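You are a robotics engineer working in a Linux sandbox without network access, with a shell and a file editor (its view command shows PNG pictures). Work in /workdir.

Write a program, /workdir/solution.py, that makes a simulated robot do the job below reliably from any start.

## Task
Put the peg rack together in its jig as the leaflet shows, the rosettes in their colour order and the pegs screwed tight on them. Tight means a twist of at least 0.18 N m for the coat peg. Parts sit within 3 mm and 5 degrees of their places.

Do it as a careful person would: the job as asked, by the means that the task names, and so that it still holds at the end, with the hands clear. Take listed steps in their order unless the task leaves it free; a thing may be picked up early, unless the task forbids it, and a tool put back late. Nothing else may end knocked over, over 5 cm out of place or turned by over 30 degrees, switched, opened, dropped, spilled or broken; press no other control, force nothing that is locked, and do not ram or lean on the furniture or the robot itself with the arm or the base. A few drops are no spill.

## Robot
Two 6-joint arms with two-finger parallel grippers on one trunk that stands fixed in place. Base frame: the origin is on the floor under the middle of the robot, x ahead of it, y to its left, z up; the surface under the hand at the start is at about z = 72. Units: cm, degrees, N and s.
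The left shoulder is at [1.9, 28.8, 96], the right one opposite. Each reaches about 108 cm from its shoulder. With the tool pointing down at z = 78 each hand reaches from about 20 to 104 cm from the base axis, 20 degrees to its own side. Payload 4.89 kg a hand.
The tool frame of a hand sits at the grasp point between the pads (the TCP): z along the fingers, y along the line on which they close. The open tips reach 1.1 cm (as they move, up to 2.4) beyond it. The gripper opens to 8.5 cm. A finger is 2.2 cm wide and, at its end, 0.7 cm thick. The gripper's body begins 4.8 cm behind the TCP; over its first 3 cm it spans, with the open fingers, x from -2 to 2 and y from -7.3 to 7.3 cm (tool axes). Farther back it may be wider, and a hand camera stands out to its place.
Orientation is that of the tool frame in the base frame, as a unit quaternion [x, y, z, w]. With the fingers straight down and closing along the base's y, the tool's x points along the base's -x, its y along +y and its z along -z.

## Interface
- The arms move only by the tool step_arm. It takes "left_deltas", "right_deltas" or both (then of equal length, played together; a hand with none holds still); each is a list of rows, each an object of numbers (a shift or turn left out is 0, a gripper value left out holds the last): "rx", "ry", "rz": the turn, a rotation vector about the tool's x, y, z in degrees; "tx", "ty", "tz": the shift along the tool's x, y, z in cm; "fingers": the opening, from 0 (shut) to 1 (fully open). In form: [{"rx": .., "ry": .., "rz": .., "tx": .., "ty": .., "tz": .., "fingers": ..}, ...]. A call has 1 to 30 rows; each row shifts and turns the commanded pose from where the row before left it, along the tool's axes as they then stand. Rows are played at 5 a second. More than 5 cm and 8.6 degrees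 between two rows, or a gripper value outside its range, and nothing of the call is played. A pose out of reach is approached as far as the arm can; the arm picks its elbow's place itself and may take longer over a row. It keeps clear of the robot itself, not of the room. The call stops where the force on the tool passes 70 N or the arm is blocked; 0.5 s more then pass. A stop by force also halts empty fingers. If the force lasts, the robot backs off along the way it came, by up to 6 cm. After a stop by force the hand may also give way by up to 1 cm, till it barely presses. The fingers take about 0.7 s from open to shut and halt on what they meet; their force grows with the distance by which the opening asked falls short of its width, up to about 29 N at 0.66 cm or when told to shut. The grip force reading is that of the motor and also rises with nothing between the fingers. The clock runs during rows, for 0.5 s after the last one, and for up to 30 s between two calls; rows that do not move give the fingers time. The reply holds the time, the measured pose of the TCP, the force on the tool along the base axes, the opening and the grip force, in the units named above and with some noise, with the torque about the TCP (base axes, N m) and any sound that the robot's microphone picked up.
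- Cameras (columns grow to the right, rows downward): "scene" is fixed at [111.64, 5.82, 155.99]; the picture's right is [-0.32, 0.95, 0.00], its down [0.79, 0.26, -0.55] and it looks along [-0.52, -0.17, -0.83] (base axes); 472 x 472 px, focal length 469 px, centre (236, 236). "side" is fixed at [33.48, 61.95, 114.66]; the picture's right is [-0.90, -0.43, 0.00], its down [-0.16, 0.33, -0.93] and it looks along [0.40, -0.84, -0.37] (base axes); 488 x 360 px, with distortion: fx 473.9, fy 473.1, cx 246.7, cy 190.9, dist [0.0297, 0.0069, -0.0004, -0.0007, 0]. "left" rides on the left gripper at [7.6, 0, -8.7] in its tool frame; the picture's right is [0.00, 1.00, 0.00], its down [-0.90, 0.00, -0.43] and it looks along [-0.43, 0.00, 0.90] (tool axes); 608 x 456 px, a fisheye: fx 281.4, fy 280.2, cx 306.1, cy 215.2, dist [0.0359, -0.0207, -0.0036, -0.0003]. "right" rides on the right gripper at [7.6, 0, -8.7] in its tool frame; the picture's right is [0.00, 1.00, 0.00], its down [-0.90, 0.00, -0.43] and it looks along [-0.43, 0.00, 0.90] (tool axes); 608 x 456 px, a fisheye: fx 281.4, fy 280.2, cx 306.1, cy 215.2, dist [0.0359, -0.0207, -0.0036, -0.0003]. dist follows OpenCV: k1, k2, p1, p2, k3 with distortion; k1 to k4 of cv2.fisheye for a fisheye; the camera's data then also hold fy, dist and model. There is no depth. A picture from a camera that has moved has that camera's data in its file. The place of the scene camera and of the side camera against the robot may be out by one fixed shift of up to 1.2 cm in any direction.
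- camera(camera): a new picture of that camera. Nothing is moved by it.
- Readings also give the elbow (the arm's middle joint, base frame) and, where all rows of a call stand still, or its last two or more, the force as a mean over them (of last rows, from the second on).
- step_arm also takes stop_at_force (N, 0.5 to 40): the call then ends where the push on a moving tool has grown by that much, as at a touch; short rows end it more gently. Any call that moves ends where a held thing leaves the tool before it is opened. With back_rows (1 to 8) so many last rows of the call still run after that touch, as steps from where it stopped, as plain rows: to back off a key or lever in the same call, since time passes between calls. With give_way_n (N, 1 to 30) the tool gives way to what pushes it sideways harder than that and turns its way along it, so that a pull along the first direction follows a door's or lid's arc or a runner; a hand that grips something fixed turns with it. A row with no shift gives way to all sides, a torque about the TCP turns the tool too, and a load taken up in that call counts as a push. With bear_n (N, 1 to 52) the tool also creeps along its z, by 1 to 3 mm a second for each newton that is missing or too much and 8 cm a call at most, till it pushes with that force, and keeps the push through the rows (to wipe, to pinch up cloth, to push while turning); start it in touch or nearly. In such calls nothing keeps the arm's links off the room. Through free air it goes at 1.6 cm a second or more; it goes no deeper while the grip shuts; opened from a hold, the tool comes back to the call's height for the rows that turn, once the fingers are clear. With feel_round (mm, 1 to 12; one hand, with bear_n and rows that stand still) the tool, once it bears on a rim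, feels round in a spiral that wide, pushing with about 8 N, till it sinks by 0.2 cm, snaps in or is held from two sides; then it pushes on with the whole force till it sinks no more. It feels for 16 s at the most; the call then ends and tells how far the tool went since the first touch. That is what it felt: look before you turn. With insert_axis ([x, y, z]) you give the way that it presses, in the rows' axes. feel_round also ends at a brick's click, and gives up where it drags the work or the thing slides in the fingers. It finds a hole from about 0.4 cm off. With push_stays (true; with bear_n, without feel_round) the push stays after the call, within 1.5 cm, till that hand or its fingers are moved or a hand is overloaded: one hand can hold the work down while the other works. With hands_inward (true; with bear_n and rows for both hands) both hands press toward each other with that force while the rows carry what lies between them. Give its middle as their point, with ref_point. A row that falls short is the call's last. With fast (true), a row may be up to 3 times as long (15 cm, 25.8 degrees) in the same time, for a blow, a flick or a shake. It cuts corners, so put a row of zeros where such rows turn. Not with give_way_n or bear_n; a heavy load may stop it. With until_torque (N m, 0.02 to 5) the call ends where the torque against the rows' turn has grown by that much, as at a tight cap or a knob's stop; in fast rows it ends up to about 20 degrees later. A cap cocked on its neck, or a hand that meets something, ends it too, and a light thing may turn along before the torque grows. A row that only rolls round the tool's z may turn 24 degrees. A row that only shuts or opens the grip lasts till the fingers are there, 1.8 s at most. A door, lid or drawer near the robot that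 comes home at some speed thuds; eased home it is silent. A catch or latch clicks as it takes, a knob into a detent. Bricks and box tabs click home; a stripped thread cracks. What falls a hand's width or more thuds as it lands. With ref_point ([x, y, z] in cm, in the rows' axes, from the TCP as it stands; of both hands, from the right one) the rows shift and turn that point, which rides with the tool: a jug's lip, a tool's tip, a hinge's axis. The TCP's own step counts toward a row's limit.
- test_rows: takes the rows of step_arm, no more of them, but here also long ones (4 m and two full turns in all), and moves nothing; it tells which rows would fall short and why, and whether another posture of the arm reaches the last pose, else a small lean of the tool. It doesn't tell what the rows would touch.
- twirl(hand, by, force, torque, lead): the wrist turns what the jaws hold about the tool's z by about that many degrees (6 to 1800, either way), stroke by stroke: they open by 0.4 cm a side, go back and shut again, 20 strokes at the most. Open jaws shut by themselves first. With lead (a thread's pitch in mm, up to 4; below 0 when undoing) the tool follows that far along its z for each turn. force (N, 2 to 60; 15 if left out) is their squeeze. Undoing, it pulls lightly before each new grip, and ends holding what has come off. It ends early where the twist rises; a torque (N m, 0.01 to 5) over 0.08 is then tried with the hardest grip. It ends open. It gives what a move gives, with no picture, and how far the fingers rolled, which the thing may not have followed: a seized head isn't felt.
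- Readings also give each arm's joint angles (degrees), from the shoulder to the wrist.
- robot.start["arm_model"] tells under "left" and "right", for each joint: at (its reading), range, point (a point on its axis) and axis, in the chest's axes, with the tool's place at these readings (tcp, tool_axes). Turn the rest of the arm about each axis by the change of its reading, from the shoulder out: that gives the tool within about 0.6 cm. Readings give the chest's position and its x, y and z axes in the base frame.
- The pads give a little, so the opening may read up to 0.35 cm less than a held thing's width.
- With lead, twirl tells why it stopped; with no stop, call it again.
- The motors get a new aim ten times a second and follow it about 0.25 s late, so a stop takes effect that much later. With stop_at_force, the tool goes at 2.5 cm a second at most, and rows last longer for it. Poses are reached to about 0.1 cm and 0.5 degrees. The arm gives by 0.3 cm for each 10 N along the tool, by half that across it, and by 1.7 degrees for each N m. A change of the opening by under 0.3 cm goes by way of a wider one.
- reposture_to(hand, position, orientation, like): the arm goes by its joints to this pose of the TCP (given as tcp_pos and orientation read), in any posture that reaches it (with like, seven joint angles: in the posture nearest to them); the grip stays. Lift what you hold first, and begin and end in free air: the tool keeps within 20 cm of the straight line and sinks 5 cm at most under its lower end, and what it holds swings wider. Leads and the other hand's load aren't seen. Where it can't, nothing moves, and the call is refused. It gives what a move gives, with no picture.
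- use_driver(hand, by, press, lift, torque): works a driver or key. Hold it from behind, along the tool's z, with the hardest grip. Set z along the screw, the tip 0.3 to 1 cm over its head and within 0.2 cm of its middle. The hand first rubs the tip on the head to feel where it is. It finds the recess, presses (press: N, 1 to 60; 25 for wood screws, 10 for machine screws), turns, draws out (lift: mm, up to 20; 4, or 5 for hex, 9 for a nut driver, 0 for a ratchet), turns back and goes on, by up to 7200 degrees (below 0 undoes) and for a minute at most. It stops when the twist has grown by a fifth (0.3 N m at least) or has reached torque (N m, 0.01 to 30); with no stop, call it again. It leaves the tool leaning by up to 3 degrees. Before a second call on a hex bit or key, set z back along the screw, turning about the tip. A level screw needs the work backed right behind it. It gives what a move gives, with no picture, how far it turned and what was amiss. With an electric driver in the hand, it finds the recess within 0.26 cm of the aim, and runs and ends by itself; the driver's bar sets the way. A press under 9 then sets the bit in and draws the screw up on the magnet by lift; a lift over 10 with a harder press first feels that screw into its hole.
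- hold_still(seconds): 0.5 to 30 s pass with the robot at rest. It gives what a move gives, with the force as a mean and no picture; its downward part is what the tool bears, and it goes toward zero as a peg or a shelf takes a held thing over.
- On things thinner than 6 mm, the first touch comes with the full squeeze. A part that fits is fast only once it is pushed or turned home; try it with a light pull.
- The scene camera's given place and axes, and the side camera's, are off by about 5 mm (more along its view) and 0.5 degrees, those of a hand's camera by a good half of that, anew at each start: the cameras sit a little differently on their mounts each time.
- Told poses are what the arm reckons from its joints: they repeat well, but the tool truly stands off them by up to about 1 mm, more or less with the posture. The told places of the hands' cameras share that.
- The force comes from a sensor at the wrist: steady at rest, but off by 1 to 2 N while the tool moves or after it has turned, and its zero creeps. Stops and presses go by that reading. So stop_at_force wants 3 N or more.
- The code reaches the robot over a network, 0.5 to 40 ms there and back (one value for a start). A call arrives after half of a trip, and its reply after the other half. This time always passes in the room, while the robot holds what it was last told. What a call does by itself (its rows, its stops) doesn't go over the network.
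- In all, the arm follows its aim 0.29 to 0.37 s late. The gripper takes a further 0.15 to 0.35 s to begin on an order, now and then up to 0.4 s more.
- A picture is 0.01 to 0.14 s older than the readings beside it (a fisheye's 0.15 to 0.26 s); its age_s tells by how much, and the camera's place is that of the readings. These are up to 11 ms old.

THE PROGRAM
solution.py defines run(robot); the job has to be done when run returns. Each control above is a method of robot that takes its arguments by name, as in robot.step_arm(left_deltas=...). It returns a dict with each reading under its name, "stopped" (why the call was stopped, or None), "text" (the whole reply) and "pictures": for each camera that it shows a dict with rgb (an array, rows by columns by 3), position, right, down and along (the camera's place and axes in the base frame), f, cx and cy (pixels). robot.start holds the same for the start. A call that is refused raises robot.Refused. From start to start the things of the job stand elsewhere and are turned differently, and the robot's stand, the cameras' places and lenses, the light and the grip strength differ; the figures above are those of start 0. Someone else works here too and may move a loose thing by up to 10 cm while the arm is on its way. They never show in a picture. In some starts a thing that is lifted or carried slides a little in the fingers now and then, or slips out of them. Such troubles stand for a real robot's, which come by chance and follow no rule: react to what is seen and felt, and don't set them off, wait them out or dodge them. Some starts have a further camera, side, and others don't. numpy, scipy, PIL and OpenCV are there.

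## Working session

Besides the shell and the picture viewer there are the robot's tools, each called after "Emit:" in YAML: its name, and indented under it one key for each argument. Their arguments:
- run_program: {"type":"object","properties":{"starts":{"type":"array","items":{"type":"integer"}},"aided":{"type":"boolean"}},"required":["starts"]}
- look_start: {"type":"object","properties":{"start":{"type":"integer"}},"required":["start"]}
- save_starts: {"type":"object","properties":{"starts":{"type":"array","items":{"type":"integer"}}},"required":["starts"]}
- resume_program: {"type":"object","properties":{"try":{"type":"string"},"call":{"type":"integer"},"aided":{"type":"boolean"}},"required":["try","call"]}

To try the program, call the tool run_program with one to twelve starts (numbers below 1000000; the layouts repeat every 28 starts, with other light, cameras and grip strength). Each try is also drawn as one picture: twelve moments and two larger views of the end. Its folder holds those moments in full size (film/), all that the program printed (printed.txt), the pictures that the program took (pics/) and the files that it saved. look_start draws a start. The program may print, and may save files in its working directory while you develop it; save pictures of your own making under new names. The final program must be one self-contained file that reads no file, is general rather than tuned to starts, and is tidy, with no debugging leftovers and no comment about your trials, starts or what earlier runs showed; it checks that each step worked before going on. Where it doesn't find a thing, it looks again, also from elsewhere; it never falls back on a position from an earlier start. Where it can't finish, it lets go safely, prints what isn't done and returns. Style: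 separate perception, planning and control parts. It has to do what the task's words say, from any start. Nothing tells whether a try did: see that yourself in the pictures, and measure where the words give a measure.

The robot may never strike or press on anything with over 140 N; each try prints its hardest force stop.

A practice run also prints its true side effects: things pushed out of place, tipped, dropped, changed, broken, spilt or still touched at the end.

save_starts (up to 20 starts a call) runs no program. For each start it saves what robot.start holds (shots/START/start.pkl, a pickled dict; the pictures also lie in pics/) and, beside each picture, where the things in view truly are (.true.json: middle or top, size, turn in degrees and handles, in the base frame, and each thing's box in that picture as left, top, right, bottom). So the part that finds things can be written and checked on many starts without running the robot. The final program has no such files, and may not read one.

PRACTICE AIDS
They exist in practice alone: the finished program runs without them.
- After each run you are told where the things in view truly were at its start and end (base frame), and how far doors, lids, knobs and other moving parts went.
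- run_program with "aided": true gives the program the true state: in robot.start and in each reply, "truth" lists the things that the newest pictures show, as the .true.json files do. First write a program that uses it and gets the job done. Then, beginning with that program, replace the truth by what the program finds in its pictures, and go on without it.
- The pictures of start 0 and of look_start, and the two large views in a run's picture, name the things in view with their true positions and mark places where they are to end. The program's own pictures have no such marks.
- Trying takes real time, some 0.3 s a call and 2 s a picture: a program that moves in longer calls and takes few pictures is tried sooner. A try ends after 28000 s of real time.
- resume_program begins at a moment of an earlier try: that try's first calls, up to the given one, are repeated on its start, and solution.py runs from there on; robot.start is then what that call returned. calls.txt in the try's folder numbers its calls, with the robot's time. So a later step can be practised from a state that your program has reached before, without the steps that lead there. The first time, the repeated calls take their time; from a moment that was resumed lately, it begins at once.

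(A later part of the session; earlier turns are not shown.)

Emit:
run_program:
  starts: [280,282,284,286,294,297]
  aided: true

```text
start 280: the program ran to its end; ended at 606 s after 321 calls; force stops 0; side effects: pr peg2 on the floor; picture: runs/020_start280/film.png
truly, at the start (base frame, cm): red rosette middle [74.5, 19.0, 74.3], turned -90.0 degrees; yellow rosette middle [62.5, 19.0, 74.3], turned -90.0 degrees; green rosette middle [80.5, 19.0, 74.3], turned -90.0 degrees; blue rosette middle [68.5, 19.0, 74.3], turned -90.0 degrees; shelf bracket middle [61.5, 1.0, 76.5], turned -90.0 degrees; shelf bracket middle [61.5, -8.0, 76.5], turned -90.0 degrees; shelf bracket middle [61.5, -17.0, 76.5], turned -90.0 degrees; rack shelf middle [83.3, -8.0, 77.1], turned -90.0 degrees; coat peg middle [61.7, -39.5, 75.7], turned 100.0 degrees; coat peg middle [74.9, -36.6, 75.7], turned -34.0 degrees; coat peg middle [56.7, -31.6, 74.8], turned 90.0 degrees; coat peg middle [82.1, -33.5, 75.7], turned -86.0 degrees; sanding block middle [85.0, 31.5, 73.5], turned -2.0 degrees; small scrubbing brush middle [84.5, 39.3, 73.7], turned 2.0 degrees; sponge middle [84.5, 47.2, 73.6]; rack jig middle [71.5, -8.0, 73.3], turned -90.0 degrees
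truly, at the end (base frame, cm): red rosette middle [70.8, 5.5, 75.1], turned -90.0 degrees; yellow rosette middle [70.8, -2.6, 75.1], turned -91.0 degrees; green rosette middle [70.8, -13.6, 75.1], turned -75.0 degrees; blue rosette middle [70.8, -21.6, 75.1], turned -151.0 degrees; shelf bracket middle [61.5, 1.0, 76.5], turned -90.0 degrees; shelf bracket middle [61.5, -8.0, 76.5], turned -90.0 degrees; shelf bracket middle [61.5, -17.0, 76.5], turned -90.0 degrees; rack shelf middle [83.3, -8.0, 77.1], turned -90.0 degrees; coat peg middle [70.7, -13.6, 78.3], turned 84.0 degrees; coat peg middle [70.8, 5.4, 78.3], turned -47.0 degrees; coat peg middle [39.8, -26.9, 1.2], turned 108.0 degrees; coat peg middle [70.8, -2.6, 78.3], turned -135.0 degrees; sanding block middle [85.0, 31.5, 73.5], turned -2.0 degrees; small scrubbing brush middle [84.5, 39.3, 73.7], turned 2.0 degrees; tin of wax middle [85.5, -58.0, 74.0], turned -90.0 degrees; rack jig middle [71.5, -8.0, 73.3], turned -90.0 degrees
truly, parts that move: mist button slides from 0 (shut) to 5 (open) mm: -0 at the start, -0 to -0 on the way, -0 at the end
Trouble: the blue rosette slipped out of the fingers.
Trouble: the peg slipped out of the fingers.
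A peg is screwed on with 0.28 N m.
A peg is screwed on with 0.28 N m.
A peg is screwed on with 0.26 N m.
Giving up: the peg could not be found.
Not done: peg, bracket, bracket, bracket, shelf.
MB 410 cpu 103 clock 605.9 pics 111

start 282: the program ran to its end; ended at 767 s after 402 calls; force stops 0; side effects: none; picture: runs/020_start282/film.png
truly, at the start (base frame, cm): red rosette middle [79.5, 29.0, 74.3], turned -90.0 degrees; yellow rosette middle [67.5, 29.0, 74.3], turned -90.0 degrees; green rosette middle [85.5, 29.0, 74.3], turned -90.0 degrees; blue rosette middle [73.5, 29.0, 74.3], turned -90.0 degrees; shelf bracket middle [66.5, 11.0, 76.5], turned -90.0 degrees; shelf bracket middle [66.5, 2.0, 76.5], turned -90.0 degrees; shelf bracket middle [66.5, -7.0, 76.5], turned -90.0 degrees; rack shelf middle [88.3, 2.0, 77.1], turned -90.0 degrees; coat peg middle [88.2, -28.7, 75.7], turned 81.0 degrees; coat peg middle [71.4, -27.6, 75.7], turned -56.0 degrees; coat peg middle [62.1, -26.8, 74.8], turned -109.0 degrees; coat peg middle [84.5, -39.1, 74.8], turned 42.0 degrees; rack jig middle [76.5, 2.0, 73.3], turned -90.0 degrees; rack back middle [78.5, 2.0, 74.7], turned -90.0 degrees
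truly, at the end (base frame, cm): red rosette middle [75.7, 15.4, 75.1], turned -91.0 degrees; yellow rosette middle [75.7, 7.4, 75.1], turned 15.0 degrees; green rosette middle [75.6, -3.6, 75.1], turned -75.0 degrees; blue rosette middle [75.7, -11.5, 75.1], turned -90.0 degrees; shelf bracket middle [79.7, 19.9, 76.9], turned 0.0 degrees; shelf bracket middle [79.7, 2.0, 76.9], turned 0.0 degrees; shelf bracket middle [68.8, -12.3, 74.4], turned -20.0 degrees; rack shelf middle [88.3, 2.0, 77.1], turned -90.0 degrees; coat peg middle [75.7, -3.5, 78.3], turned 62.0 degrees; coat peg middle [75.7, 7.5, 78.3], turned -75.0 degrees; coat peg middle [75.7, 15.5, 78.3], turned -129.0 degrees; coat peg middle [75.7, -11.5, 78.3], turned 24.0 degrees; sanding block middle [90.0, 41.5, 73.5], turned -2.0 degrees; small scrubbing brush middle [89.5, 49.3, 73.7], turned 2.0 degrees; tin of wax middle [90.5, -48.0, 74.0], turned -90.0 degrees; rack back middle [78.5, 2.0, 74.7], turned -90.0 degrees
truly, parts that move: mist button slides from 0 (shut) to 5 (open) mm: -0 at the start, -0 to -0 on the way, -0 at the end
Trouble: the yellow rosette slipped out of the fingers.
Trouble: the peg slipped out of the fingers.
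A peg is screwed on with 0.28 N m.
A peg is screwed on with 0.28 N m.
A peg is screwed on with 0.28 N m.
A peg is screwed on with 0.28 N m.
Trouble: the bracket slipped out of the fingers.
Giving up: the bracket could not be found.
Not done: bracket, shelf.
MB 423 cpu 124 clock 766.6 pics 129

start 284: the program ran to its end; ended at 828 s after 424 calls; force stops 0; side effects: none; picture: runs/020_start284/film.png
truly, at the start (base frame, cm): red rosette middle [79.5, 29.0, 74.3], turned -90.0 degrees; yellow rosette middle [67.5, 29.0, 74.3], turned -90.0 degrees; green rosette middle [85.5, 29.0, 74.3], turned -90.0 degrees; blue rosette middle [73.5, 29.0, 74.3], turned -90.0 degrees; shelf bracket middle [66.5, 11.0, 76.5], turned -90.0 degrees; shelf bracket middle [66.5, 2.0, 76.5], turned -90.0 degrees; shelf bracket middle [66.5, -7.0, 76.5], turned -90.0 degrees; rack shelf middle [88.3, 2.0, 77.1], turned -90.0 degrees; coat peg middle [63.5, -20.7, 75.7], turned -72.0 degrees; coat peg middle [74.8, -21.2, 75.7], turned -153.0 degrees; coat peg middle [84.4, -24.8, 75.7], turned 16.0 degrees; coat peg middle [88.8, -34.6, 74.8], turned 70.0 degrees; rack back middle [78.5, 2.0, 74.7], turned -90.0 degrees; rack jig middle [76.5, 2.0, 73.3], turned -90.0 degrees; tin of wax middle [90.5, -48.0, 74.0], turned -90.0 degrees
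truly, at the end (base frame, cm): red rosette middle [75.8, 15.5, 75.1], turned -91.0 degrees; yellow rosette middle [75.7, 7.5, 75.1], turned -92.0 degrees; green rosette middle [75.8, -3.5, 75.1], turned -75.0 degrees; blue rosette middle [75.8, -11.5, 75.1], turned -62.0 degrees; shelf bracket middle [66.5, 11.0, 76.5], turned -90.0 degrees; shelf bracket middle [66.5, 2.0, 76.5], turned -90.0 degrees; shelf bracket middle [66.5, -7.0, 76.5], turned -90.0 degrees; rack shelf middle [88.3, 2.0, 77.1], turned -90.0 degrees; coat peg middle [69.9, -6.9, 74.1], turned -32.0 degrees; coat peg middle [75.7, 15.5, 78.3], turned -169.0 degrees; coat peg middle [75.7, 7.5, 78.3], turned 0.0 degrees; coat peg middle [75.7, -3.5, 78.3], turned 55.0 degrees; rack jig middle [76.5, 2.0, 73.3], turned -90.0 degrees; rack back middle [78.5, 2.0, 74.7], turned -90.0 degrees; sanding block middle [90.0, 41.5, 73.5], turned -2.0 degrees; small scrubbing brush middle [89.5, 49.3, 73.7], turned 2.0 degrees
truly, parts that move: mist button slides from 0 (shut) to 5 (open) mm: -0 at the start, -0 to -0 on the way, -0 at the end; spray cleaner trigger turns from 0 (shut) to 20 (open) degrees: -0 at the start, -0 to -0 on the way, -0 at the end
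Trouble: the blue rosette slipped out of the fingers.
Trouble: the peg slipped out of the fingers.
A peg is screwed on with 0.20 N m.
A peg is screwed on with 0.22 N m.
A peg is screwed on with 0.20 N m.
Trouble: there is no way to take hold of a peg.
Trouble: there is no way to take hold of a peg.
Traceback (most recent call last):
  File "solution.py", line 1153, in view
    view = View(picture or self.robot.camera(camera=camera)["pictures"][camera])
                           ~~~~~~~~~~~~~~~~~^^^^^^^^^^^^^^^
  File "solution.py", line 1749, in camera
    if DEV["pics"] > 150: raise RuntimeError("too many pictures")
                          ^^^^^^^^^^^^^^^^^^^^^^^^^^^^^^^^^^^^^^^
RuntimeError: too many pictures
MB 437 cpu 198 clock 827.8 pics 151

start 286: the program ran to its end; ended at 1015 s after 479 calls; force stops 0; side effects: none; picture: runs/020_start286/film.png
truly, at the start (base frame, cm): red rosette middle [64.5, 34.0, 74.3], turned -90.0 degrees; yellow rosette middle [52.5, 34.0, 74.3], turned -90.0 degrees; green rosette middle [70.5, 34.0, 74.3], turned -90.0 degrees; blue rosette middle [58.5, 34.0, 74.3], turned -90.0 degrees; shelf bracket middle [51.5, 16.0, 76.5], turned -90.0 degrees; shelf bracket middle [51.5, 7.0, 76.5], turned -90.0 degrees; shelf bracket middle [51.5, -2.0, 76.5], turned -90.0 degrees; rack shelf middle [73.3, 7.0, 77.1], turned -90.0 degrees; coat peg middle [47.8, -25.8, 74.8], turned -118.0 degrees; coat peg middle [55.1, -19.5, 75.7], turned -105.0 degrees; coat peg middle [48.3, -13.7, 75.7], turned 28.0 degrees; coat peg middle [71.9, -24.0, 75.7], turned 38.0 degrees; sanding block middle [75.0, 46.5, 73.5], turned -2.0 degrees; small scrubbing brush middle [74.5, 54.3, 73.7], turned 2.0 degrees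; sponge middle [74.5, 62.2, 73.6]; rack back middle [63.5, 7.0, 74.7], turned -90.0 degrees
truly, at the end (base frame, cm): red rosette middle [60.7, 20.5, 75.1], turned -92.0 degrees; yellow rosette middle [60.8, 12.4, 75.1], turned -94.0 degrees; green rosette middle [60.7, 1.5, 75.1], turned -75.0 degrees; blue rosette middle [60.7, -6.5, 75.1], turned -87.0 degrees; shelf bracket middle [51.3, 25.1, 75.3], turned -1.0 degrees; shelf bracket middle [64.8, 25.0, 76.9], turned 0.0 degrees; shelf bracket middle [64.8, 7.0, 76.9], turned 0.0 degrees; rack shelf middle [73.3, 7.0, 77.1], turned -90.0 degrees; coat peg middle [60.7, 1.5, 78.3], turned -132.0 degrees; coat peg middle [60.8, 20.5, 78.3], turned -123.0 degrees; coat peg middle [60.7, -6.5, 78.3], turned -119.0 degrees; coat peg middle [60.8, 12.5, 78.3], turned 22.0 degrees; rack back middle [63.5, 7.0, 74.7], turned -90.0 degrees; rack jig middle [61.5, 7.0, 73.3], turned -90.0 degrees; rack leaflet middle [89.9, 12.8, 86.2], turned -91.0 degrees; sanding block middle [75.0, 46.5, 73.5], turned -2.0 degrees
truly, parts that move: mist button slides from 0 (shut) to 5 (open) mm: -0 at the start, -0 to -0 on the way, -0 at the end
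Trouble: the blue rosette slipped out of the fingers.
Trouble: the peg slipped out of the fingers.
A peg is screwed on with 0.20 N m.
A peg is screwed on with 0.26 N m.
A peg is screwed on with 0.26 N m.
Trouble: there is no way to take hold of a peg.
Trouble: there is no way to take hold of a peg.
Trouble: there is no way to take hold of a peg.
Trouble: the left hand finds no place to look from.
A peg is screwed on with 0.28 N m.
Trouble: the bracket slipped out of the fingers.
Traceback (most recent call last):
  File "solution.py", line 1153, in view
    view = View(picture or self.robot.camera(camera=camera)["pictures"][camera])
                           ~~~~~~~~~~~~~~~~~^^^^^^^^^^^^^^^
  File "solution.py", line 1749, in camera
    if DEV["pics"] > 150: raise RuntimeError("too many pictures")
                          ^^^^^^^^^^^^^^^^^^^^^^^^^^^^^^^^^^^^^^^
RuntimeError: too many pictures
MB 414 cpu 258 clock 1014.6 pics 151

start 294: the program ran to its end; ended at 1176 s after 535 calls; force stops 0; side effects: none; picture: runs/020_start294/film.png
truly, at the start (base frame, cm): red rosette middle [74.5, 39.0, 74.3], turned -90.0 degrees; yellow rosette middle [62.5, 39.0, 74.3], turned -90.0 degrees; green rosette middle [80.5, 39.0, 74.3], turned -90.0 degrees; blue rosette middle [68.5, 39.0, 74.3], turned -90.0 degrees; shelf bracket middle [61.5, 21.0, 76.5], turned -90.0 degrees; shelf bracket middle [61.5, 12.0, 76.5], turned -90.0 degrees; shelf bracket middle [61.5, 3.0, 76.5], turned -90.0 degrees; rack shelf middle [83.3, 12.0, 77.1], turned -90.0 degrees; coat peg middle [82.5, -15.2, 75.7], turned -14.0 degrees; coat peg middle [72.5, -16.6, 75.7], turned 10.0 degrees; coat peg middle [58.3, 4.7, 75.7], turned 4.0 degrees; coat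 peg middle [82.1, -23.8, 74.8], turned -85.0 degrees; sanding block middle [85.0, 51.5, 73.5], turned -2.0 degrees; small scrubbing brush middle [84.5, 59.3, 73.7], turned 2.0 degrees; rack back middle [73.5, 12.0, 74.7], turned -90.0 degrees; rack jig middle [71.5, 12.0, 73.3], turned -90.0 degrees
truly, at the end (base frame, cm): red rosette middle [70.7, 25.5, 75.1], turned -90.0 degrees; yellow rosette middle [70.7, 17.5, 75.1], turned -90.0 degrees; green rosette middle [70.6, 6.5, 75.1], turned -177.0 degrees; blue rosette middle [70.7, -1.5, 75.1], turned -90.0 degrees; shelf bracket middle [71.2, 27.9, 78.3], turned -24.0 degrees; shelf bracket middle [74.7, 30.0, 76.9], turned 1.0 degrees; shelf bracket middle [74.7, 12.0, 76.9], turned 0.0 degrees; rack shelf middle [83.3, 12.0, 77.1], turned -90.0 degrees; coat peg middle [70.7, 17.5, 78.3], turned -22.0 degrees; coat peg middle [70.7, 25.5, 78.3], turned -3.0 degrees; coat peg middle [70.6, -1.5, 78.3], turned 10.0 degrees; coat peg middle [70.7, 6.5, 78.3], turned -98.0 degrees; sanding block middle [85.0, 51.5, 73.5], turned -2.0 degrees; small scrubbing brush middle [84.5, 59.3, 73.7], turned 2.0 degrees; rack back middle [73.5, 12.0, 74.7], turned -90.0 degrees; tin of wax middle [85.5, -38.0, 74.0], turned -90.0 degrees
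truly, parts that move: mist button slides from 0 (shut) to 5 (open) mm: -0 at the start, -0 to -0 on the way, -0 at the end; spray cleaner trigger turns from 0 (shut) to 20 (open) degrees: -0 at the start, -0 to -0 on the way, -0 at the end
Trouble: the green rosette slipped out of the fingers.
Trouble: the peg slipped out of the fingers.
A peg is screwed on with 0.18 N m.
Trouble: the peg slipped out of the fingers.
A peg is screwed on with 0.18 N m.
A peg is screwed on with 0.18 N m.
Trouble: the peg slipped out of the fingers.
A peg is screwed on with 0.18 N m.
Trouble: the bracket slipped out of the fingers.
Trouble: there is no way to take hold of a bracket.
Trouble: there is no way to take hold of a bracket.
Trouble: there is no way to take hold of a bracket.
Trouble: there is no way to take hold of a bracket.
Trouble: there is no way to take hold of a bracket.
Trouble: there is no way to take hold of a bracket.
Trouble: there is no way to take hold of a bracket.
Trouble: there is no way to take hold of a bracket.
Trouble: there is no way to take hold of a bracket.
Trouble: there is no way to take hold of a bracket.
Trouble: there is no way to take hold of a bracket.
Trouble: there is no way to take hold of a bracket.
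Giving up: the bracket could not be fitted.
Not done: bracket, shelf.
MB 316 cpu 296 clock 1176.1 pics 140

start 297: the program ran to its end; ended at 774 s after 406 calls; force stops 0; side effects: none; picture: runs/020_start297/film.png
truly, at the start (base frame, cm): red rosette middle [69.5, 34.0, 74.3], turned -90.0 degrees; yellow rosette middle [57.5, 34.0, 74.3], turned -90.0 degrees; green rosette middle [75.5, 34.0, 74.3], turned -90.0 degrees; blue rosette middle [63.5, 34.0, 74.3], turned -90.0 degrees; shelf bracket middle [56.5, 16.0, 76.5], turned -90.0 degrees; shelf bracket middle [56.5, 7.0, 76.5], turned -90.0 degrees; shelf bracket middle [56.5, -2.0, 76.5], turned -90.0 degrees; rack shelf middle [78.3, 7.0, 77.1], turned -90.0 degrees; coat peg middle [53.3, -23.2, 75.7], turned 64.0 degrees; coat peg middle [60.7, -17.0, 75.7], turned 6.0 degrees; coat peg middle [56.0, -14.2, 75.7], turned 179.0 degrees; coat peg middle [76.0, -17.9, 75.7], turned 19.0 degrees; sanding block middle [80.0, 46.5, 73.5], turned -2.0 degrees; small scrubbing brush middle [79.5, 54.3, 73.7], turned 2.0 degrees; rack back middle [68.5, 7.0, 74.7], turned -90.0 degrees; rack jig middle [66.5, 7.0, 73.3], turned -90.0 degrees
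truly, at the end (base frame, cm): red rosette middle [65.7, 20.4, 75.1], turned -90.0 degrees; yellow rosette middle [65.7, 12.5, 75.1], turned -93.0 degrees; green rosette middle [65.7, 1.5, 75.1], turned -84.0 degrees; blue rosette middle [65.7, -6.5, 75.1], turned -90.0 degrees; shelf bracket middle [69.7, 25.0, 76.9], turned 0.0 degrees; shelf bracket middle [69.7, 7.0, 76.9], turned -1.0 degrees; shelf bracket middle [61.4, -11.1, 74.6], turned 179.0 degrees; rack shelf middle [78.3, 7.0, 77.1], turned -90.0 degrees; coat peg middle [65.7, -6.5, 78.3], turned 48.0 degrees; coat peg middle [65.7, 12.5, 78.3], turned -9.0 degrees; coat peg middle [65.7, 20.5, 78.3], turned 159.0 degrees; coat peg middle [65.7, 1.5, 78.3], turned -26.0 degrees; sanding block middle [80.0, 46.5, 73.5], turned -2.0 degrees; small scrubbing brush middle [79.5, 54.3, 73.7], turned 2.0 degrees; tin of wax middle [80.5, -43.0, 74.0], turned -90.0 degrees; rack back middle [68.5, 7.0, 74.7], turned -90.0 degrees
truly, parts that move: mist button slides from 0 (shut) to 5 (open) mm: -0 at the start, -0 to -0 on the way, -0 at the end
Trouble: the green rosette slipped out of the fingers.
Trouble: the peg slipped out of the fingers.
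A peg is screwed on with 0.26 N m.
A peg is screwed on with 0.26 N m.
A peg is screwed on with 0.28 N m.
A peg is screwed on with 0.28 N m.
Trouble: the bracket slipped out of the fingers.
Giving up: the bracket could not be found.
Not done: bracket, shelf.
MB 410 cpu 107 clock 774.2 pics 129
```

```bash
cd /workdir && ls && wc -l src/*.py && cat build.sh
```

```text
base.py
build.sh
cam.py
dev.py
drop.py
ed.py
fp.py
lg.sh
lt.py
ov.py
ovr.py
pics
runs
shots
solution.py
src
st.py
start0
t_cal.py
t_cal2.py
t_col.py
t_f.py
t_flat.py
t_l.py
t_lf.py
t_o.py
t_o2.py
t_p.py
t_v.py
t_x.py
tmp
tools.py
  266 src/a_model.py
  187 src/b_view.py
  347 src/c_find.py
  313 src/d_plan.py
  182 src/e_control.py
  421 src/f_job.py
   41 src/z_dev.py
 1757 total
#!/bin/bash
# build.sh dev|final
cd /workdir
if [ "$1" = final ]; then cat src/[a-y]_*.py | grep -v -e '^ *note(' -e '# DEV$' > solution.py; else cat src/[a-z]_*.py > solution.py; fi
python3 -c "import solution" && wc -l solution.py
```

```bash
cd /workdir && cat src/a_model.py src/b_view.py
```

```text
"""Assembles the peg rack: rosettes, pegs, brackets and shelf, in the leaflet's order.

The file has five parts: geometry, perception, planning, control and the job itself.
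Lengths are in cm, angles in degrees, and a pose is a 4 x 4 matrix in the base frame.
"""
import itertools
from dataclasses import dataclass, field
from functools import cached_property, lru_cache

import cv2
import numpy as np
from scipy.ndimage import gaussian_filter1d, uniform_filter1d
from scipy.spatial.transform import Rotation


class Trouble(Exception):
    """A step did not work out; the message says how."""


# ======================================================================================
# Geometry: poses, and the shapes of the kit, the jig and the hand
# ======================================================================================

X, Y, Z = np.eye(3)


def shift(x=0.0, y=0.0, z=0.0):
    pose = np.eye(4)
    pose[:3, 3] = x, y, z
    return pose


def turn(axis, degrees=1.0):
    pose = np.eye(4)
    pose[:3, :3] = cv2.Rodrigues(np.asarray(axis, float) * np.radians(degrees))[0]
    return pose


def pose_of(position, axes):
    """The pose at this position whose x, y and z axes are given."""
    return shift(*position) @ turn(Rotation.from_matrix(np.transpose(axes)).as_rotvec(degrees=True))


def inverse(pose):
    return np.linalg.inv(pose)


def apply(pose, points):
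    return np.asarray(points, float) @ pose[:3, :3].T + pose[:3, 3]


def attitude(pose):
    """The pose's turn without its shift."""
    return shift(*-pose[:3, 3]) @ pose


def turn_vector(pose):
    return Rotation.from_matrix(pose[:3, :3]).as_rotvec(degrees=True)


def angle_of(pose):
    return float(np.linalg.norm(turn_vector(pose)))


def nudge(six):
    """The pose that a shift and a turn vector make."""
    return shift(*six[:3]) @ turn(six[3:])


def unit(vectors):
    return vectors / (np.linalg.norm(vectors, axis=-1, keepdims=True) + 1e-12)


def distance(a, b):
    return float(np.linalg.norm(a[:3, 3] - b[:3, 3]))


def angle_between(a, b):
    return float(np.degrees(np.arctan2(np.linalg.norm(np.cross(a, b)), np.dot(a, b))))


def swing(a, b):
    """The turn vector of the shortest turn from direction a to direction b."""
    return unit(np.cross(a, b)) * angle_between(a, b)


def tilt_of(pose):
    return angle_between(pose[:3, 2], Z)


def wrapped(degrees):
    return (degrees + 180.0) % 360.0 - 180.0


@dataclass
class Solid:
    """A box about the origin of `pose`, its upright edges rounded with radius `rounding`."""
    pose: np.ndarray
    half: np.ndarray
    rounding: float = 0.0

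    def moved(self, pose):
        return Solid(pose @ self.pose, self.half, self.rounding)

    def local(self, points):
        return (points - self.pose[:3, 3]) @ self.pose[:3, :3]

    def gap(self, points):
        """How far the points lie outside; below zero inside."""
        over = np.abs(self.local(points)) - self.half
        flat = over[..., :2] + self.rounding
        side = (np.linalg.norm(np.maximum(flat, 0), axis=-1) + np.minimum(flat.max(-1), 0)
                - self.rounding)
        top = over[..., 2]
        return (np.hypot(np.maximum(side, 0), np.maximum(top, 0))
                + np.minimum(np.maximum(side, top), 0))

    def hides(self, eye, points):
        """Whether the solid stands between the eye and each point."""
        start = self.local(eye)
        way = self.local(points) - start + 1e-9
        low, high = (-self.half - start) / way, (self.half - start) / way
        enters, leaves = np.minimum(low, high).max(-1), np.maximum(low, high).min(-1)
        short_of_point = (1 - enters) * np.linalg.norm(way, axis=-1)
        return (enters < leaves) & (leaves > 0) & (short_of_point > 0.3)

    def skin(self, spacing):
        """Points all over the surface."""
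        ticks = [np.linspace(-h, h, int(np.ceil(2 * h / spacing)) + 1) for h in self.half]
        points = lattice(*ticks).reshape(-1, 3)
        points = points[(np.abs(points) > self.half - 1e-6).any(1)]
        inner = self.half[:2] - self.rounding
        core = np.clip(points[:, :2], -inner, inner)
        rest = points[:, :2] - core
        points[:, :2] = core + unit(rest) * np.minimum(np.hypot(*rest.T), self.rounding)[:, None]
        return apply(self.pose, points)


def lattice(*ticks):
    return np.stack(np.meshgrid(*ticks, indexing="ij"), -1).astype(float)


def box(x0, x1, y0, y1, z0, z1):
    low, high = np.array([x0, y0, z0]), np.array([x1, y1, z1])
    return Solid(shift(*(low + high) / 2), np.abs(high - low) / 2)


def drum(radius, z0, z1, x=0.0, y=0.0):
    return Solid(shift(x, y, (z0 + z1) / 2), np.array([radius, radius, abs(z1 - z0) / 2]), radius)


def moved(solids, pose):
    return [solid.moved(pose) for solid in solids]


def turned(*profile):
    """The corners of a convex turned piece with these (height, radius) rings."""
    angles = np.linspace(0, 2 * np.pi, 32, endpoint=False)
    return np.array([(r * np.cos(a), r * np.sin(a), h) for h, r in profile for a in angles])


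def corners(x0, x1, y0, y1, z0, z1):
    return lattice((x0, x1), (y0, y1), (z0, z1)).reshape(-1, 3)


def attitudes(axis, tilts, yaw_step):
    return [turn(Z, yaw) @ turn(axis, tilt) for tilt in tilts for yaw in range(0, 360, yaw_step)]


@dataclass(eq=False)
class Shape:
    """A kind of thing, standing upright on its origin."""
    name: str
    pieces: list  # convex sets of corners, which make its outline
    solids: list  # its bulk
    core: list = ()  # balls (x, y, z, radius) inside it
    attitudes: list = ()  # the ways in which it may be found standing or lying
    round: bool = False
    drop: float = 0.0  # from how high it may be let go

    @cached_property
    def height(self):
        return max(piece[:, 2].max() for piece in self.pieces)

    @cached_property
    def skin(self):
        return np.concatenate([solid.skin(0.8) for solid in self.solids])

    def middle(self, pose):
        return apply(pose, (0, 0, self.height / 2))


PLY, TAB = 0.45, 1.4  # half the thickness of the plywood, and the depth of its tabs
HEAD = 2.8  # the width of a peg's head
SHELF_BOXES = [(-PLY, PLY, -19.5, 19.5, TAB, 8.4), (-PLY, PLY, 6.4, 12.4, 0, TAB),
               (-PLY, PLY, -12.4, -6.4, 0, TAB)]
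BRACKET_TAB = (-1.3, 1.3, -PLY, PLY, 0, TAB)
BRACKET_FACE = ((-2.4, TAB), (2.4, TAB), (2.4, 7.2), (1.15, 7.2), (-2.4, 2.85))
SHEET, SHEET_LEAN, SHEET_FOOT = (0, 0.3, -21, 21, 0, 29.7), 22, 0.73
SHEET_ROSETTES = np.array([(0, 8.05, 20.1), (0, 6.4, 19.7), (0, 4.2, 19.15), (0, 2.55, 18.7)])

ROSETTE = Shape(
    "rosette", [turned((0, 1.8), (0.8, 1.8))], [drum(1.8, 0, 0.8)],
    core=[(*point, 0.4) for point in turned((0.4, 1.25))[::4]],
    attitudes=[shift()] + attitudes(X, (20, 45, 80), 30), round=True, drop=0.5)
PEG = Shape(
    "peg", [turned((0, 0.9), (3.4, 0.82)), turned((3.4, 0.82), (4.1, 1.4), (5.2, 1.4), (5.6, 1.2))],
    [drum(0.9, 0, 3.7), drum(1.4, 3.7, 5.6)],
    core=[(0, 0, z, 0.85) for z in (0.85, 1.5, 2.2, 2.9, 3.6, 4.75)]
    + [(*point, 0.6) for point in turned((4.6, 0.8))[::4]],
    attitudes=[shift(), turn(X, 180)] + attitudes(X, (65, 83, 97, 115), 20), round=True)
BRACKET = Shape(
    "bracket", [corners(*BRACKET_TAB),
                np.array([(x, y, z) for x, z in BRACKET_FACE for y in (-PLY, PLY)])],
    [box(*BRACKET_TAB), box(-2.4, 2.4, -PLY, PLY, TAB, 3.8), box(-1.4, 2.4, -PLY, PLY, 3.8, 5.5),
     box(0.1, 2.4, -PLY, PLY, 5.5, 7.2)],
    core=[(x, 0, z, PLY) for z, xs in ((PLY, (-0.8, 0.8)), (2.4, (-1.9, -0.6, 0.7, 1.9)),
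                                       (3.5, (-1.3, 0.3, 1.9)), (4.6, (-0.4, 0.8, 1.9)),
                                       (5.7, (0.6, 1.9)), (6.7, (1.7,))) for x in xs],
    attitudes=attitudes(X, (0, 60, 90, -60, -90), 15), drop=0.6)
SHELF = Shape("shelf", [corners(*b) for b in SHELF_BOXES], [box(*b) for b in SHELF_BOXES],
              core=[(0, y, z, PLY) for z, ys in ((PLY, (-11.9, -6.9, 6.9, 11.9)), (4.9, range(-19, 20, 2)),
                                                 (7.9, range(-19, 20, 2))) for y in ys],
              attitudes=[turn(Z, yaw) @ turn(Y, tilt) for yaw in range(-12, 13, 3)
                         for tilt in (0, 15, -15, 30, -30, 50, -50, 80)])
LEAFLET = Shape("leaflet", [corners(*SHEET)], [box(0, 3, -21.3, 21.3, -0.8, 30)])

# The rack's frame lies in the middle of the back's upper face: x toward the shelf, z up.
TABLE_GUESS = 72.0
TABLE_Z, PLATE_Z = -2.7, -1.8
BACK = (-6.0, 6.0, -20.0, 20.0)
PLATE = (-15.5, 11.5, -32.0, 32.0)
STUD_X, STUD_YS, STUD_TOP = -2.8, (13.5, 5.5, -5.5, -13.5), 1.8
BRACKET_X, BRACKET_YS = 1.25, (18.0, 0.0, -18.0)
SHELF_X = 4.2
BRACKET_GROOVE_X, SHELF_GROOVE_X = -12.0, 9.8
STAND_XS = (-11, -5, 1, 7)
JIG = ([box(-60, 60, -90, 90, TABLE_Z - 4, TABLE_Z), box(*PLATE, TABLE_Z, PLATE_Z),
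        box(*BACK, PLATE_Z, 0), box(-3.8, 3.8, -21.3, 21.3, PLATE_Z, -0.6)]
       + [box(-7.3, 7.3, 14 * side, 20 * side, PLATE_Z, -0.6) for side in (1, -1)]
       + [box(x + 0.5 * side, x + 1.1 * side, -13, 13, PLATE_Z, -0.1)
          for x in (BRACKET_GROOVE_X, SHELF_GROOVE_X) for side in (1, -1)]
       + [drum(1.3, PLATE_Z, PLATE_Z + 1, x, 27) for x in STAND_XS])
PINS = ([drum(0.3, 0, STUD_TOP, STUD_X, y) for y in STUD_YS]
        + [drum(0.25, PLATE_Z, PLATE_Z + 1.1, x, -27) for x in STAND_XS])

DOWN = turn(Y, 180)
FULL_OPENING = 8.5
FINGER_ROOM = 1.8  # how much wider than a part the fingers open to go round it
HALF_FINGER = 1.1
HAND_CAMERA = (7.6, 0, -8.7)


def tip_reach(opening):
    """How far the fingertips reach beyond the TCP."""
    return float(np.interp(opening, (0, 3.6, 5.0, 7.0, 8.5), (2.38, 2.3, 2.1, 1.65, 1.1)))


def hand_solids(opening):
    """The hand in the tool frame, in order: two fingers, their links, body, camera and wrist."""
    pad, tip = opening / 2, tip_reach(opening)
    fingers = [box(-HALF_FINGER, HALF_FINGER, s * pad, s * (pad + 0.8), tip - 3.9, tip) for s in (1, -1)]
    knuckles = [box(-2, 2, s * (pad + 0.1), s * (pad + 3.1), tip - 7, tip - 3.9) for s in (1, -1)]
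    return fingers + knuckles + [box(-2, 2, -6.6, 6.6, -9, -4.8), drum(3.8, -14, -7.5),
                                 box(-5.5, -3, -2, 2, -12.5, -8.5), box(3, 9.8, -2.2, 2.2, -13, -8),
                                 drum(5, -29, -14)]


# ======================================================================================
# Perception: pictures, and fitting outlines to the edges in them
# ======================================================================================

def sample(image, pixels):
    """The image's values at these pixels, given as (..., 2)."""
    flat = np.clip(pixels, -9, 9999).astype(np.float32).reshape(-1, 2)
    padded = np.resize(flat, (-(-len(flat) // 1024), 1024, 2))
    values = cv2.remap(image, padded, None, cv2.INTER_LINEAR, borderMode=cv2.BORDER_REPLICATE)
    values = values.reshape(-1, *image.shape[2:])[:len(flat)]
    return values.reshape(*pixels.shape[:-1], *image.shape[2:])


def ramp(values, zero, one):
    return np.clip((values - zero) / (one - zero), 0, 1)


def blur(image, width):
    return cv2.GaussianBlur(np.float32(image), (0, 0), width)


class View:
    """A picture with its lens, its camera's pose, and the solids known to be in front of it."""

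    def __init__(self, picture):
        self.lens = picture
        self.rgb = np.asarray(picture["rgb"], np.uint8)
        self.pose = pose_of(picture["position"], [picture[k] for k in ("right", "down", "along")])
        self.blockers = []
        self.wood = np.zeros(3, np.float32)
        self._likeness = {}

    def project(self, points):
        x, y, z = np.moveaxis((points - self.pose[:3, 3]) @ self.pose[:3, :3], -1, 0)
        lens, aside = self.lens, np.hypot(x, y) + 1e-9
        angle = np.minimum(np.arctan2(aside, z), 1.4)
        if lens.get("model") == "fisheye":
            radius = angle * np.polyval([*lens["dist"][::-1], 1], angle ** 2)
        else:
            k1, k2 = lens.get("dist", (0, 0))[:2]
            radius = np.tan(angle) * np.polyval([k2, k1, 1], np.minimum(np.tan(angle), 1) ** 2)
        return np.stack([lens["cx"] + lens["f"] * x * radius / aside,
                         lens["cy"] + lens.get("fy", lens["f"]) * y * radius / aside], -1)

    def shows(self, points, solids=()):
        """Whether each point is in the picture with nothing known in front of it."""
        eye, pixels = self.pose[:3, 3], self.project(points)
        seen = ((pixels > 4) & (pixels < np.array(self.rgb.shape[1::-1]) - 5)).all(-1)
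        seen &= unit(points - eye) @ self.pose[:3, 2] > np.cos(1.03)
        for solid in (*self.blockers, *solids):
            seen[seen] = ~solid.hides(eye, points[seen])
        return seen

    @cached_property
    def tones(self):
        """Per pixel, as logarithms: brightness, redness and yellowness."""
        r, g, b = np.moveaxis(np.log(blur(self.rgb, 0.7) + 6), -1, 0)
        return np.dstack([(r + g) / 2, r - g, g - b - 1.05 * (r - g)])

    @cached_property
    def edges(self):
        """Per pixel, the products xx, xy and yy of the gradients, about one on a clear edge."""
        r, g, b = np.moveaxis(blur(self.rgb, 0.8) + 30, -1, 0)
        levels = np.dstack([(r + g) / 2, np.log(r / g), np.log(g / b)])
        gx, gy = (cv2.Scharr(levels, -1, *order, scale=1 / 32) for order in ((1, 0), (0, 1)))
        for gradient in (gx, gy):
            gradient[..., 0] /= blur(levels[..., 0], 4)
        products = np.dstack([(gx * gx).sum(2), (gx * gy).sum(2), (gy * gy).sum(2)])
        strongest = blur(cv2.dilate(np.sqrt(products[..., 0] + products[..., 2]), np.ones((7, 7))), 1)
        return products / (strongest[..., None] + 0.015) ** 2

    def likeness(self, colour):
        """Per pixel, from 0 to 1, how well it has this colour, judged against the jig's wood."""
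        if colour not in self._likeness:
            self._likeness = dict(list(self._likeness.items())[-1:])
            self._likeness[colour] = COLOURS[colour](*np.moveaxis(self.tones - self.wood, -1, 0))
        return self._likeness[colour]


COLOURS = {
    "wood": lambda light, red, yellow: ramp(yellow + red + 0.11 * light, -0.14, -0.07),
    "dark": lambda light, red, yellow: ramp(yellow + red + 0.11 * light, -0.07, -0.14),
    "paper": lambda light, red, yellow: ramp(light, -1.0, -0.5) * ramp(yellow + red, 0, -0.08),
    "peg": lambda light, red, yellow: (ramp(yellow + 0.33 * red + 0.04 * light, 0.025, 0.06)
                                       * ramp(yellow - 0.2 * red, 0.2, 0.12) * ramp(red, 0.5, 0.4)),
    "ply": lambda light, red, yellow: (ramp(yellow + 0.04 * light, 0.03, 0.07)
                                       * ramp(yellow - 0.7 * red, 0.3, 0.22)),
    "yellow": lambda light, red, yellow: ramp(yellow, 0.2, 0.35) * ramp(red, -0.3, -0.15),
    "red": lambda light, red, yellow: ramp(red, 0.2, 0.4) * ramp(yellow, -0.2, -0.4),
    "green": lambda light, red, yellow: ramp(red, -0.2, -0.35) * ramp(yellow, 0.25, 0.45),
    "blue": lambda light, red, yellow: ramp(yellow + red, -0.25, -0.4) * ramp(red, -0.1, -0.2),
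}

STEP = 0.5
OFFSETS = np.arange(-48, 48 + STEP, STEP)  # pixels across an outline at which edges are sought


def along_loop(loop, spacing):
    """Evenly spaced points round a closed line, and its direction at each."""
    steps = np.roll(loop, -1, 0) - loop
    lengths = np.linalg.norm(steps, axis=1)
    ends = np.cumsum(lengths)
    marks = np.arange(spacing / 2, ends[-1], spacing)
    side = np.searchsorted(ends, marks)
    tangents = unit(steps[side])
    return loop[side] + tangents * (marks - ends[side] + lengths[side])[:, None], tangents


def rim(rectangle, z, spacing):
    x0, x1, y0, y1 = rectangle
    return along_loop(np.array([(x0, y0, z), (x1, y0, z), (x1, y1, z), (x0, y1, z)]), spacing)


def outline(shape, pose, eye):
    """Points on the shape's outline as the eye sees it, anticlockwise, and its direction at each."""
    ahead = unit(pose[:3, 3] - eye)
    across = turn(swing(-Z, ahead))[:3, :2]

    def flatten(points):
        return (points - eye) @ across / ((points - eye) @ ahead)[:, None]

    pieces = [apply(pose, piece) for piece in shape.pieces]
    loops = [p[cv2.convexHull(np.float32(1000 * flatten(p)), returnPoints=False)[:, 0]]
             for p in pieces]
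    spacing = sum(np.linalg.norm(loop - np.roll(loop, 1, 0), axis=1).sum() for loop in loops) / 120
    found = []
    for loop in loops:
        points, tangents = along_loop(loop, spacing)
        beside = flatten(points + 0.06 * unit(np.cross(points - eye, tangents)))
        free = np.ones(len(points), bool)
        for other in (flatten(other) for other in loops if other is not loop):
            side, toward = np.roll(other, -1, 0) - other, beside[:, None] - other
            free &= (side[:, 0] * toward[..., 1] < side[:, 1] * toward[..., 0]).any(1)
        found.append(np.hstack([points, tangents])[free])
    return np.hsplit(np.concatenate(found), 2)


def probe(view, points, tangents, colour, motions):
    """Looks across an outline for the edge of something of this colour.

    Returns how many pixels each of the small motions shifts each point outward, and per point
    and offset the support for such an edge.
    """
    pixels = view.project(points)
    tx, ty = unit(view.project(points + 0.02 * tangents) - pixels).T
    outward = np.stack([-ty, tx], -1)
    slopes = [((view.project(apply(m, points)) - pixels) * outward).sum(1) for m in motions]
    track = pixels[:, None] + OFFSETS[:, None] * outward[:, None]
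    xx, xy, yy = sample(view.edges, track).T
    crossing = np.abs(xx * ty * ty - 2 * xy * tx * ty + yy * tx * tx)
    strength = np.maximum(np.sqrt(crossing) - np.sqrt(np.abs(xx + yy - crossing)), 0).T
    like = uniform_filter1d(sample(view.likeness(colour), track), 5)
    inside, outside = np.roll(like, 5, 1), np.roll(like, -5, 1)
    return np.stack(slopes, 1), strength * (0.15 + 0.85 * inside) * (1 - 0.4 * outside)


def best_match(slopes, support, weight):
    """The likeliest amounts of the motions, in standard deviations, and each point's support."""
    rows, count = np.arange(len(support)), slopes.shape[1]

    def read(table, amounts):
        at = np.clip((amounts @ slopes.T - OFFSETS[0]) / STEP, 0, len(OFFSETS) - 1.01)
        low = at.astype(int)
        return table[rows, low] * (low + 1 - at) + table[rows, low + 1] * (at - low)

    def best(table, amounts, keep):
        merit = weight * read(table, amounts).sum(1) - 0.5 * (amounts ** 2).sum(1)
        return amounts[np.argsort(-merit)[:keep]]

    def widened(width, order=0):
        gain = np.hypot(1, width) / STEP ** order
        return gain * gaussian_filter1d(support, width / STEP, order=order, mode="constant")

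    width = np.clip(np.median(np.linalg.norm(slopes, axis=1)) / 4, 1, 4)
    amounts = best(widened(width), np.random.default_rng(0).normal(size=(1000, count)), 10)
    amounts = np.vstack([amounts, np.zeros(count)])
    for width in np.geomspace(width, 0.7, 4):
        level, pull = widened(width), widened(width, 1)
        for _ in range(4):
            grip = weight * read(level, amounts) / (width ** 2 + 0.5)
            stiffness = (slopes.T * grip[:, None]) @ slopes + np.eye(count)
            force = weight * read(pull, amounts) @ slopes - amounts
            amounts = amounts + np.linalg.solve(stiffness, force[..., None])[..., 0]
    amounts = best(support, amounts, 1)
    return amounts[0], read(support, amounts)[0]
```

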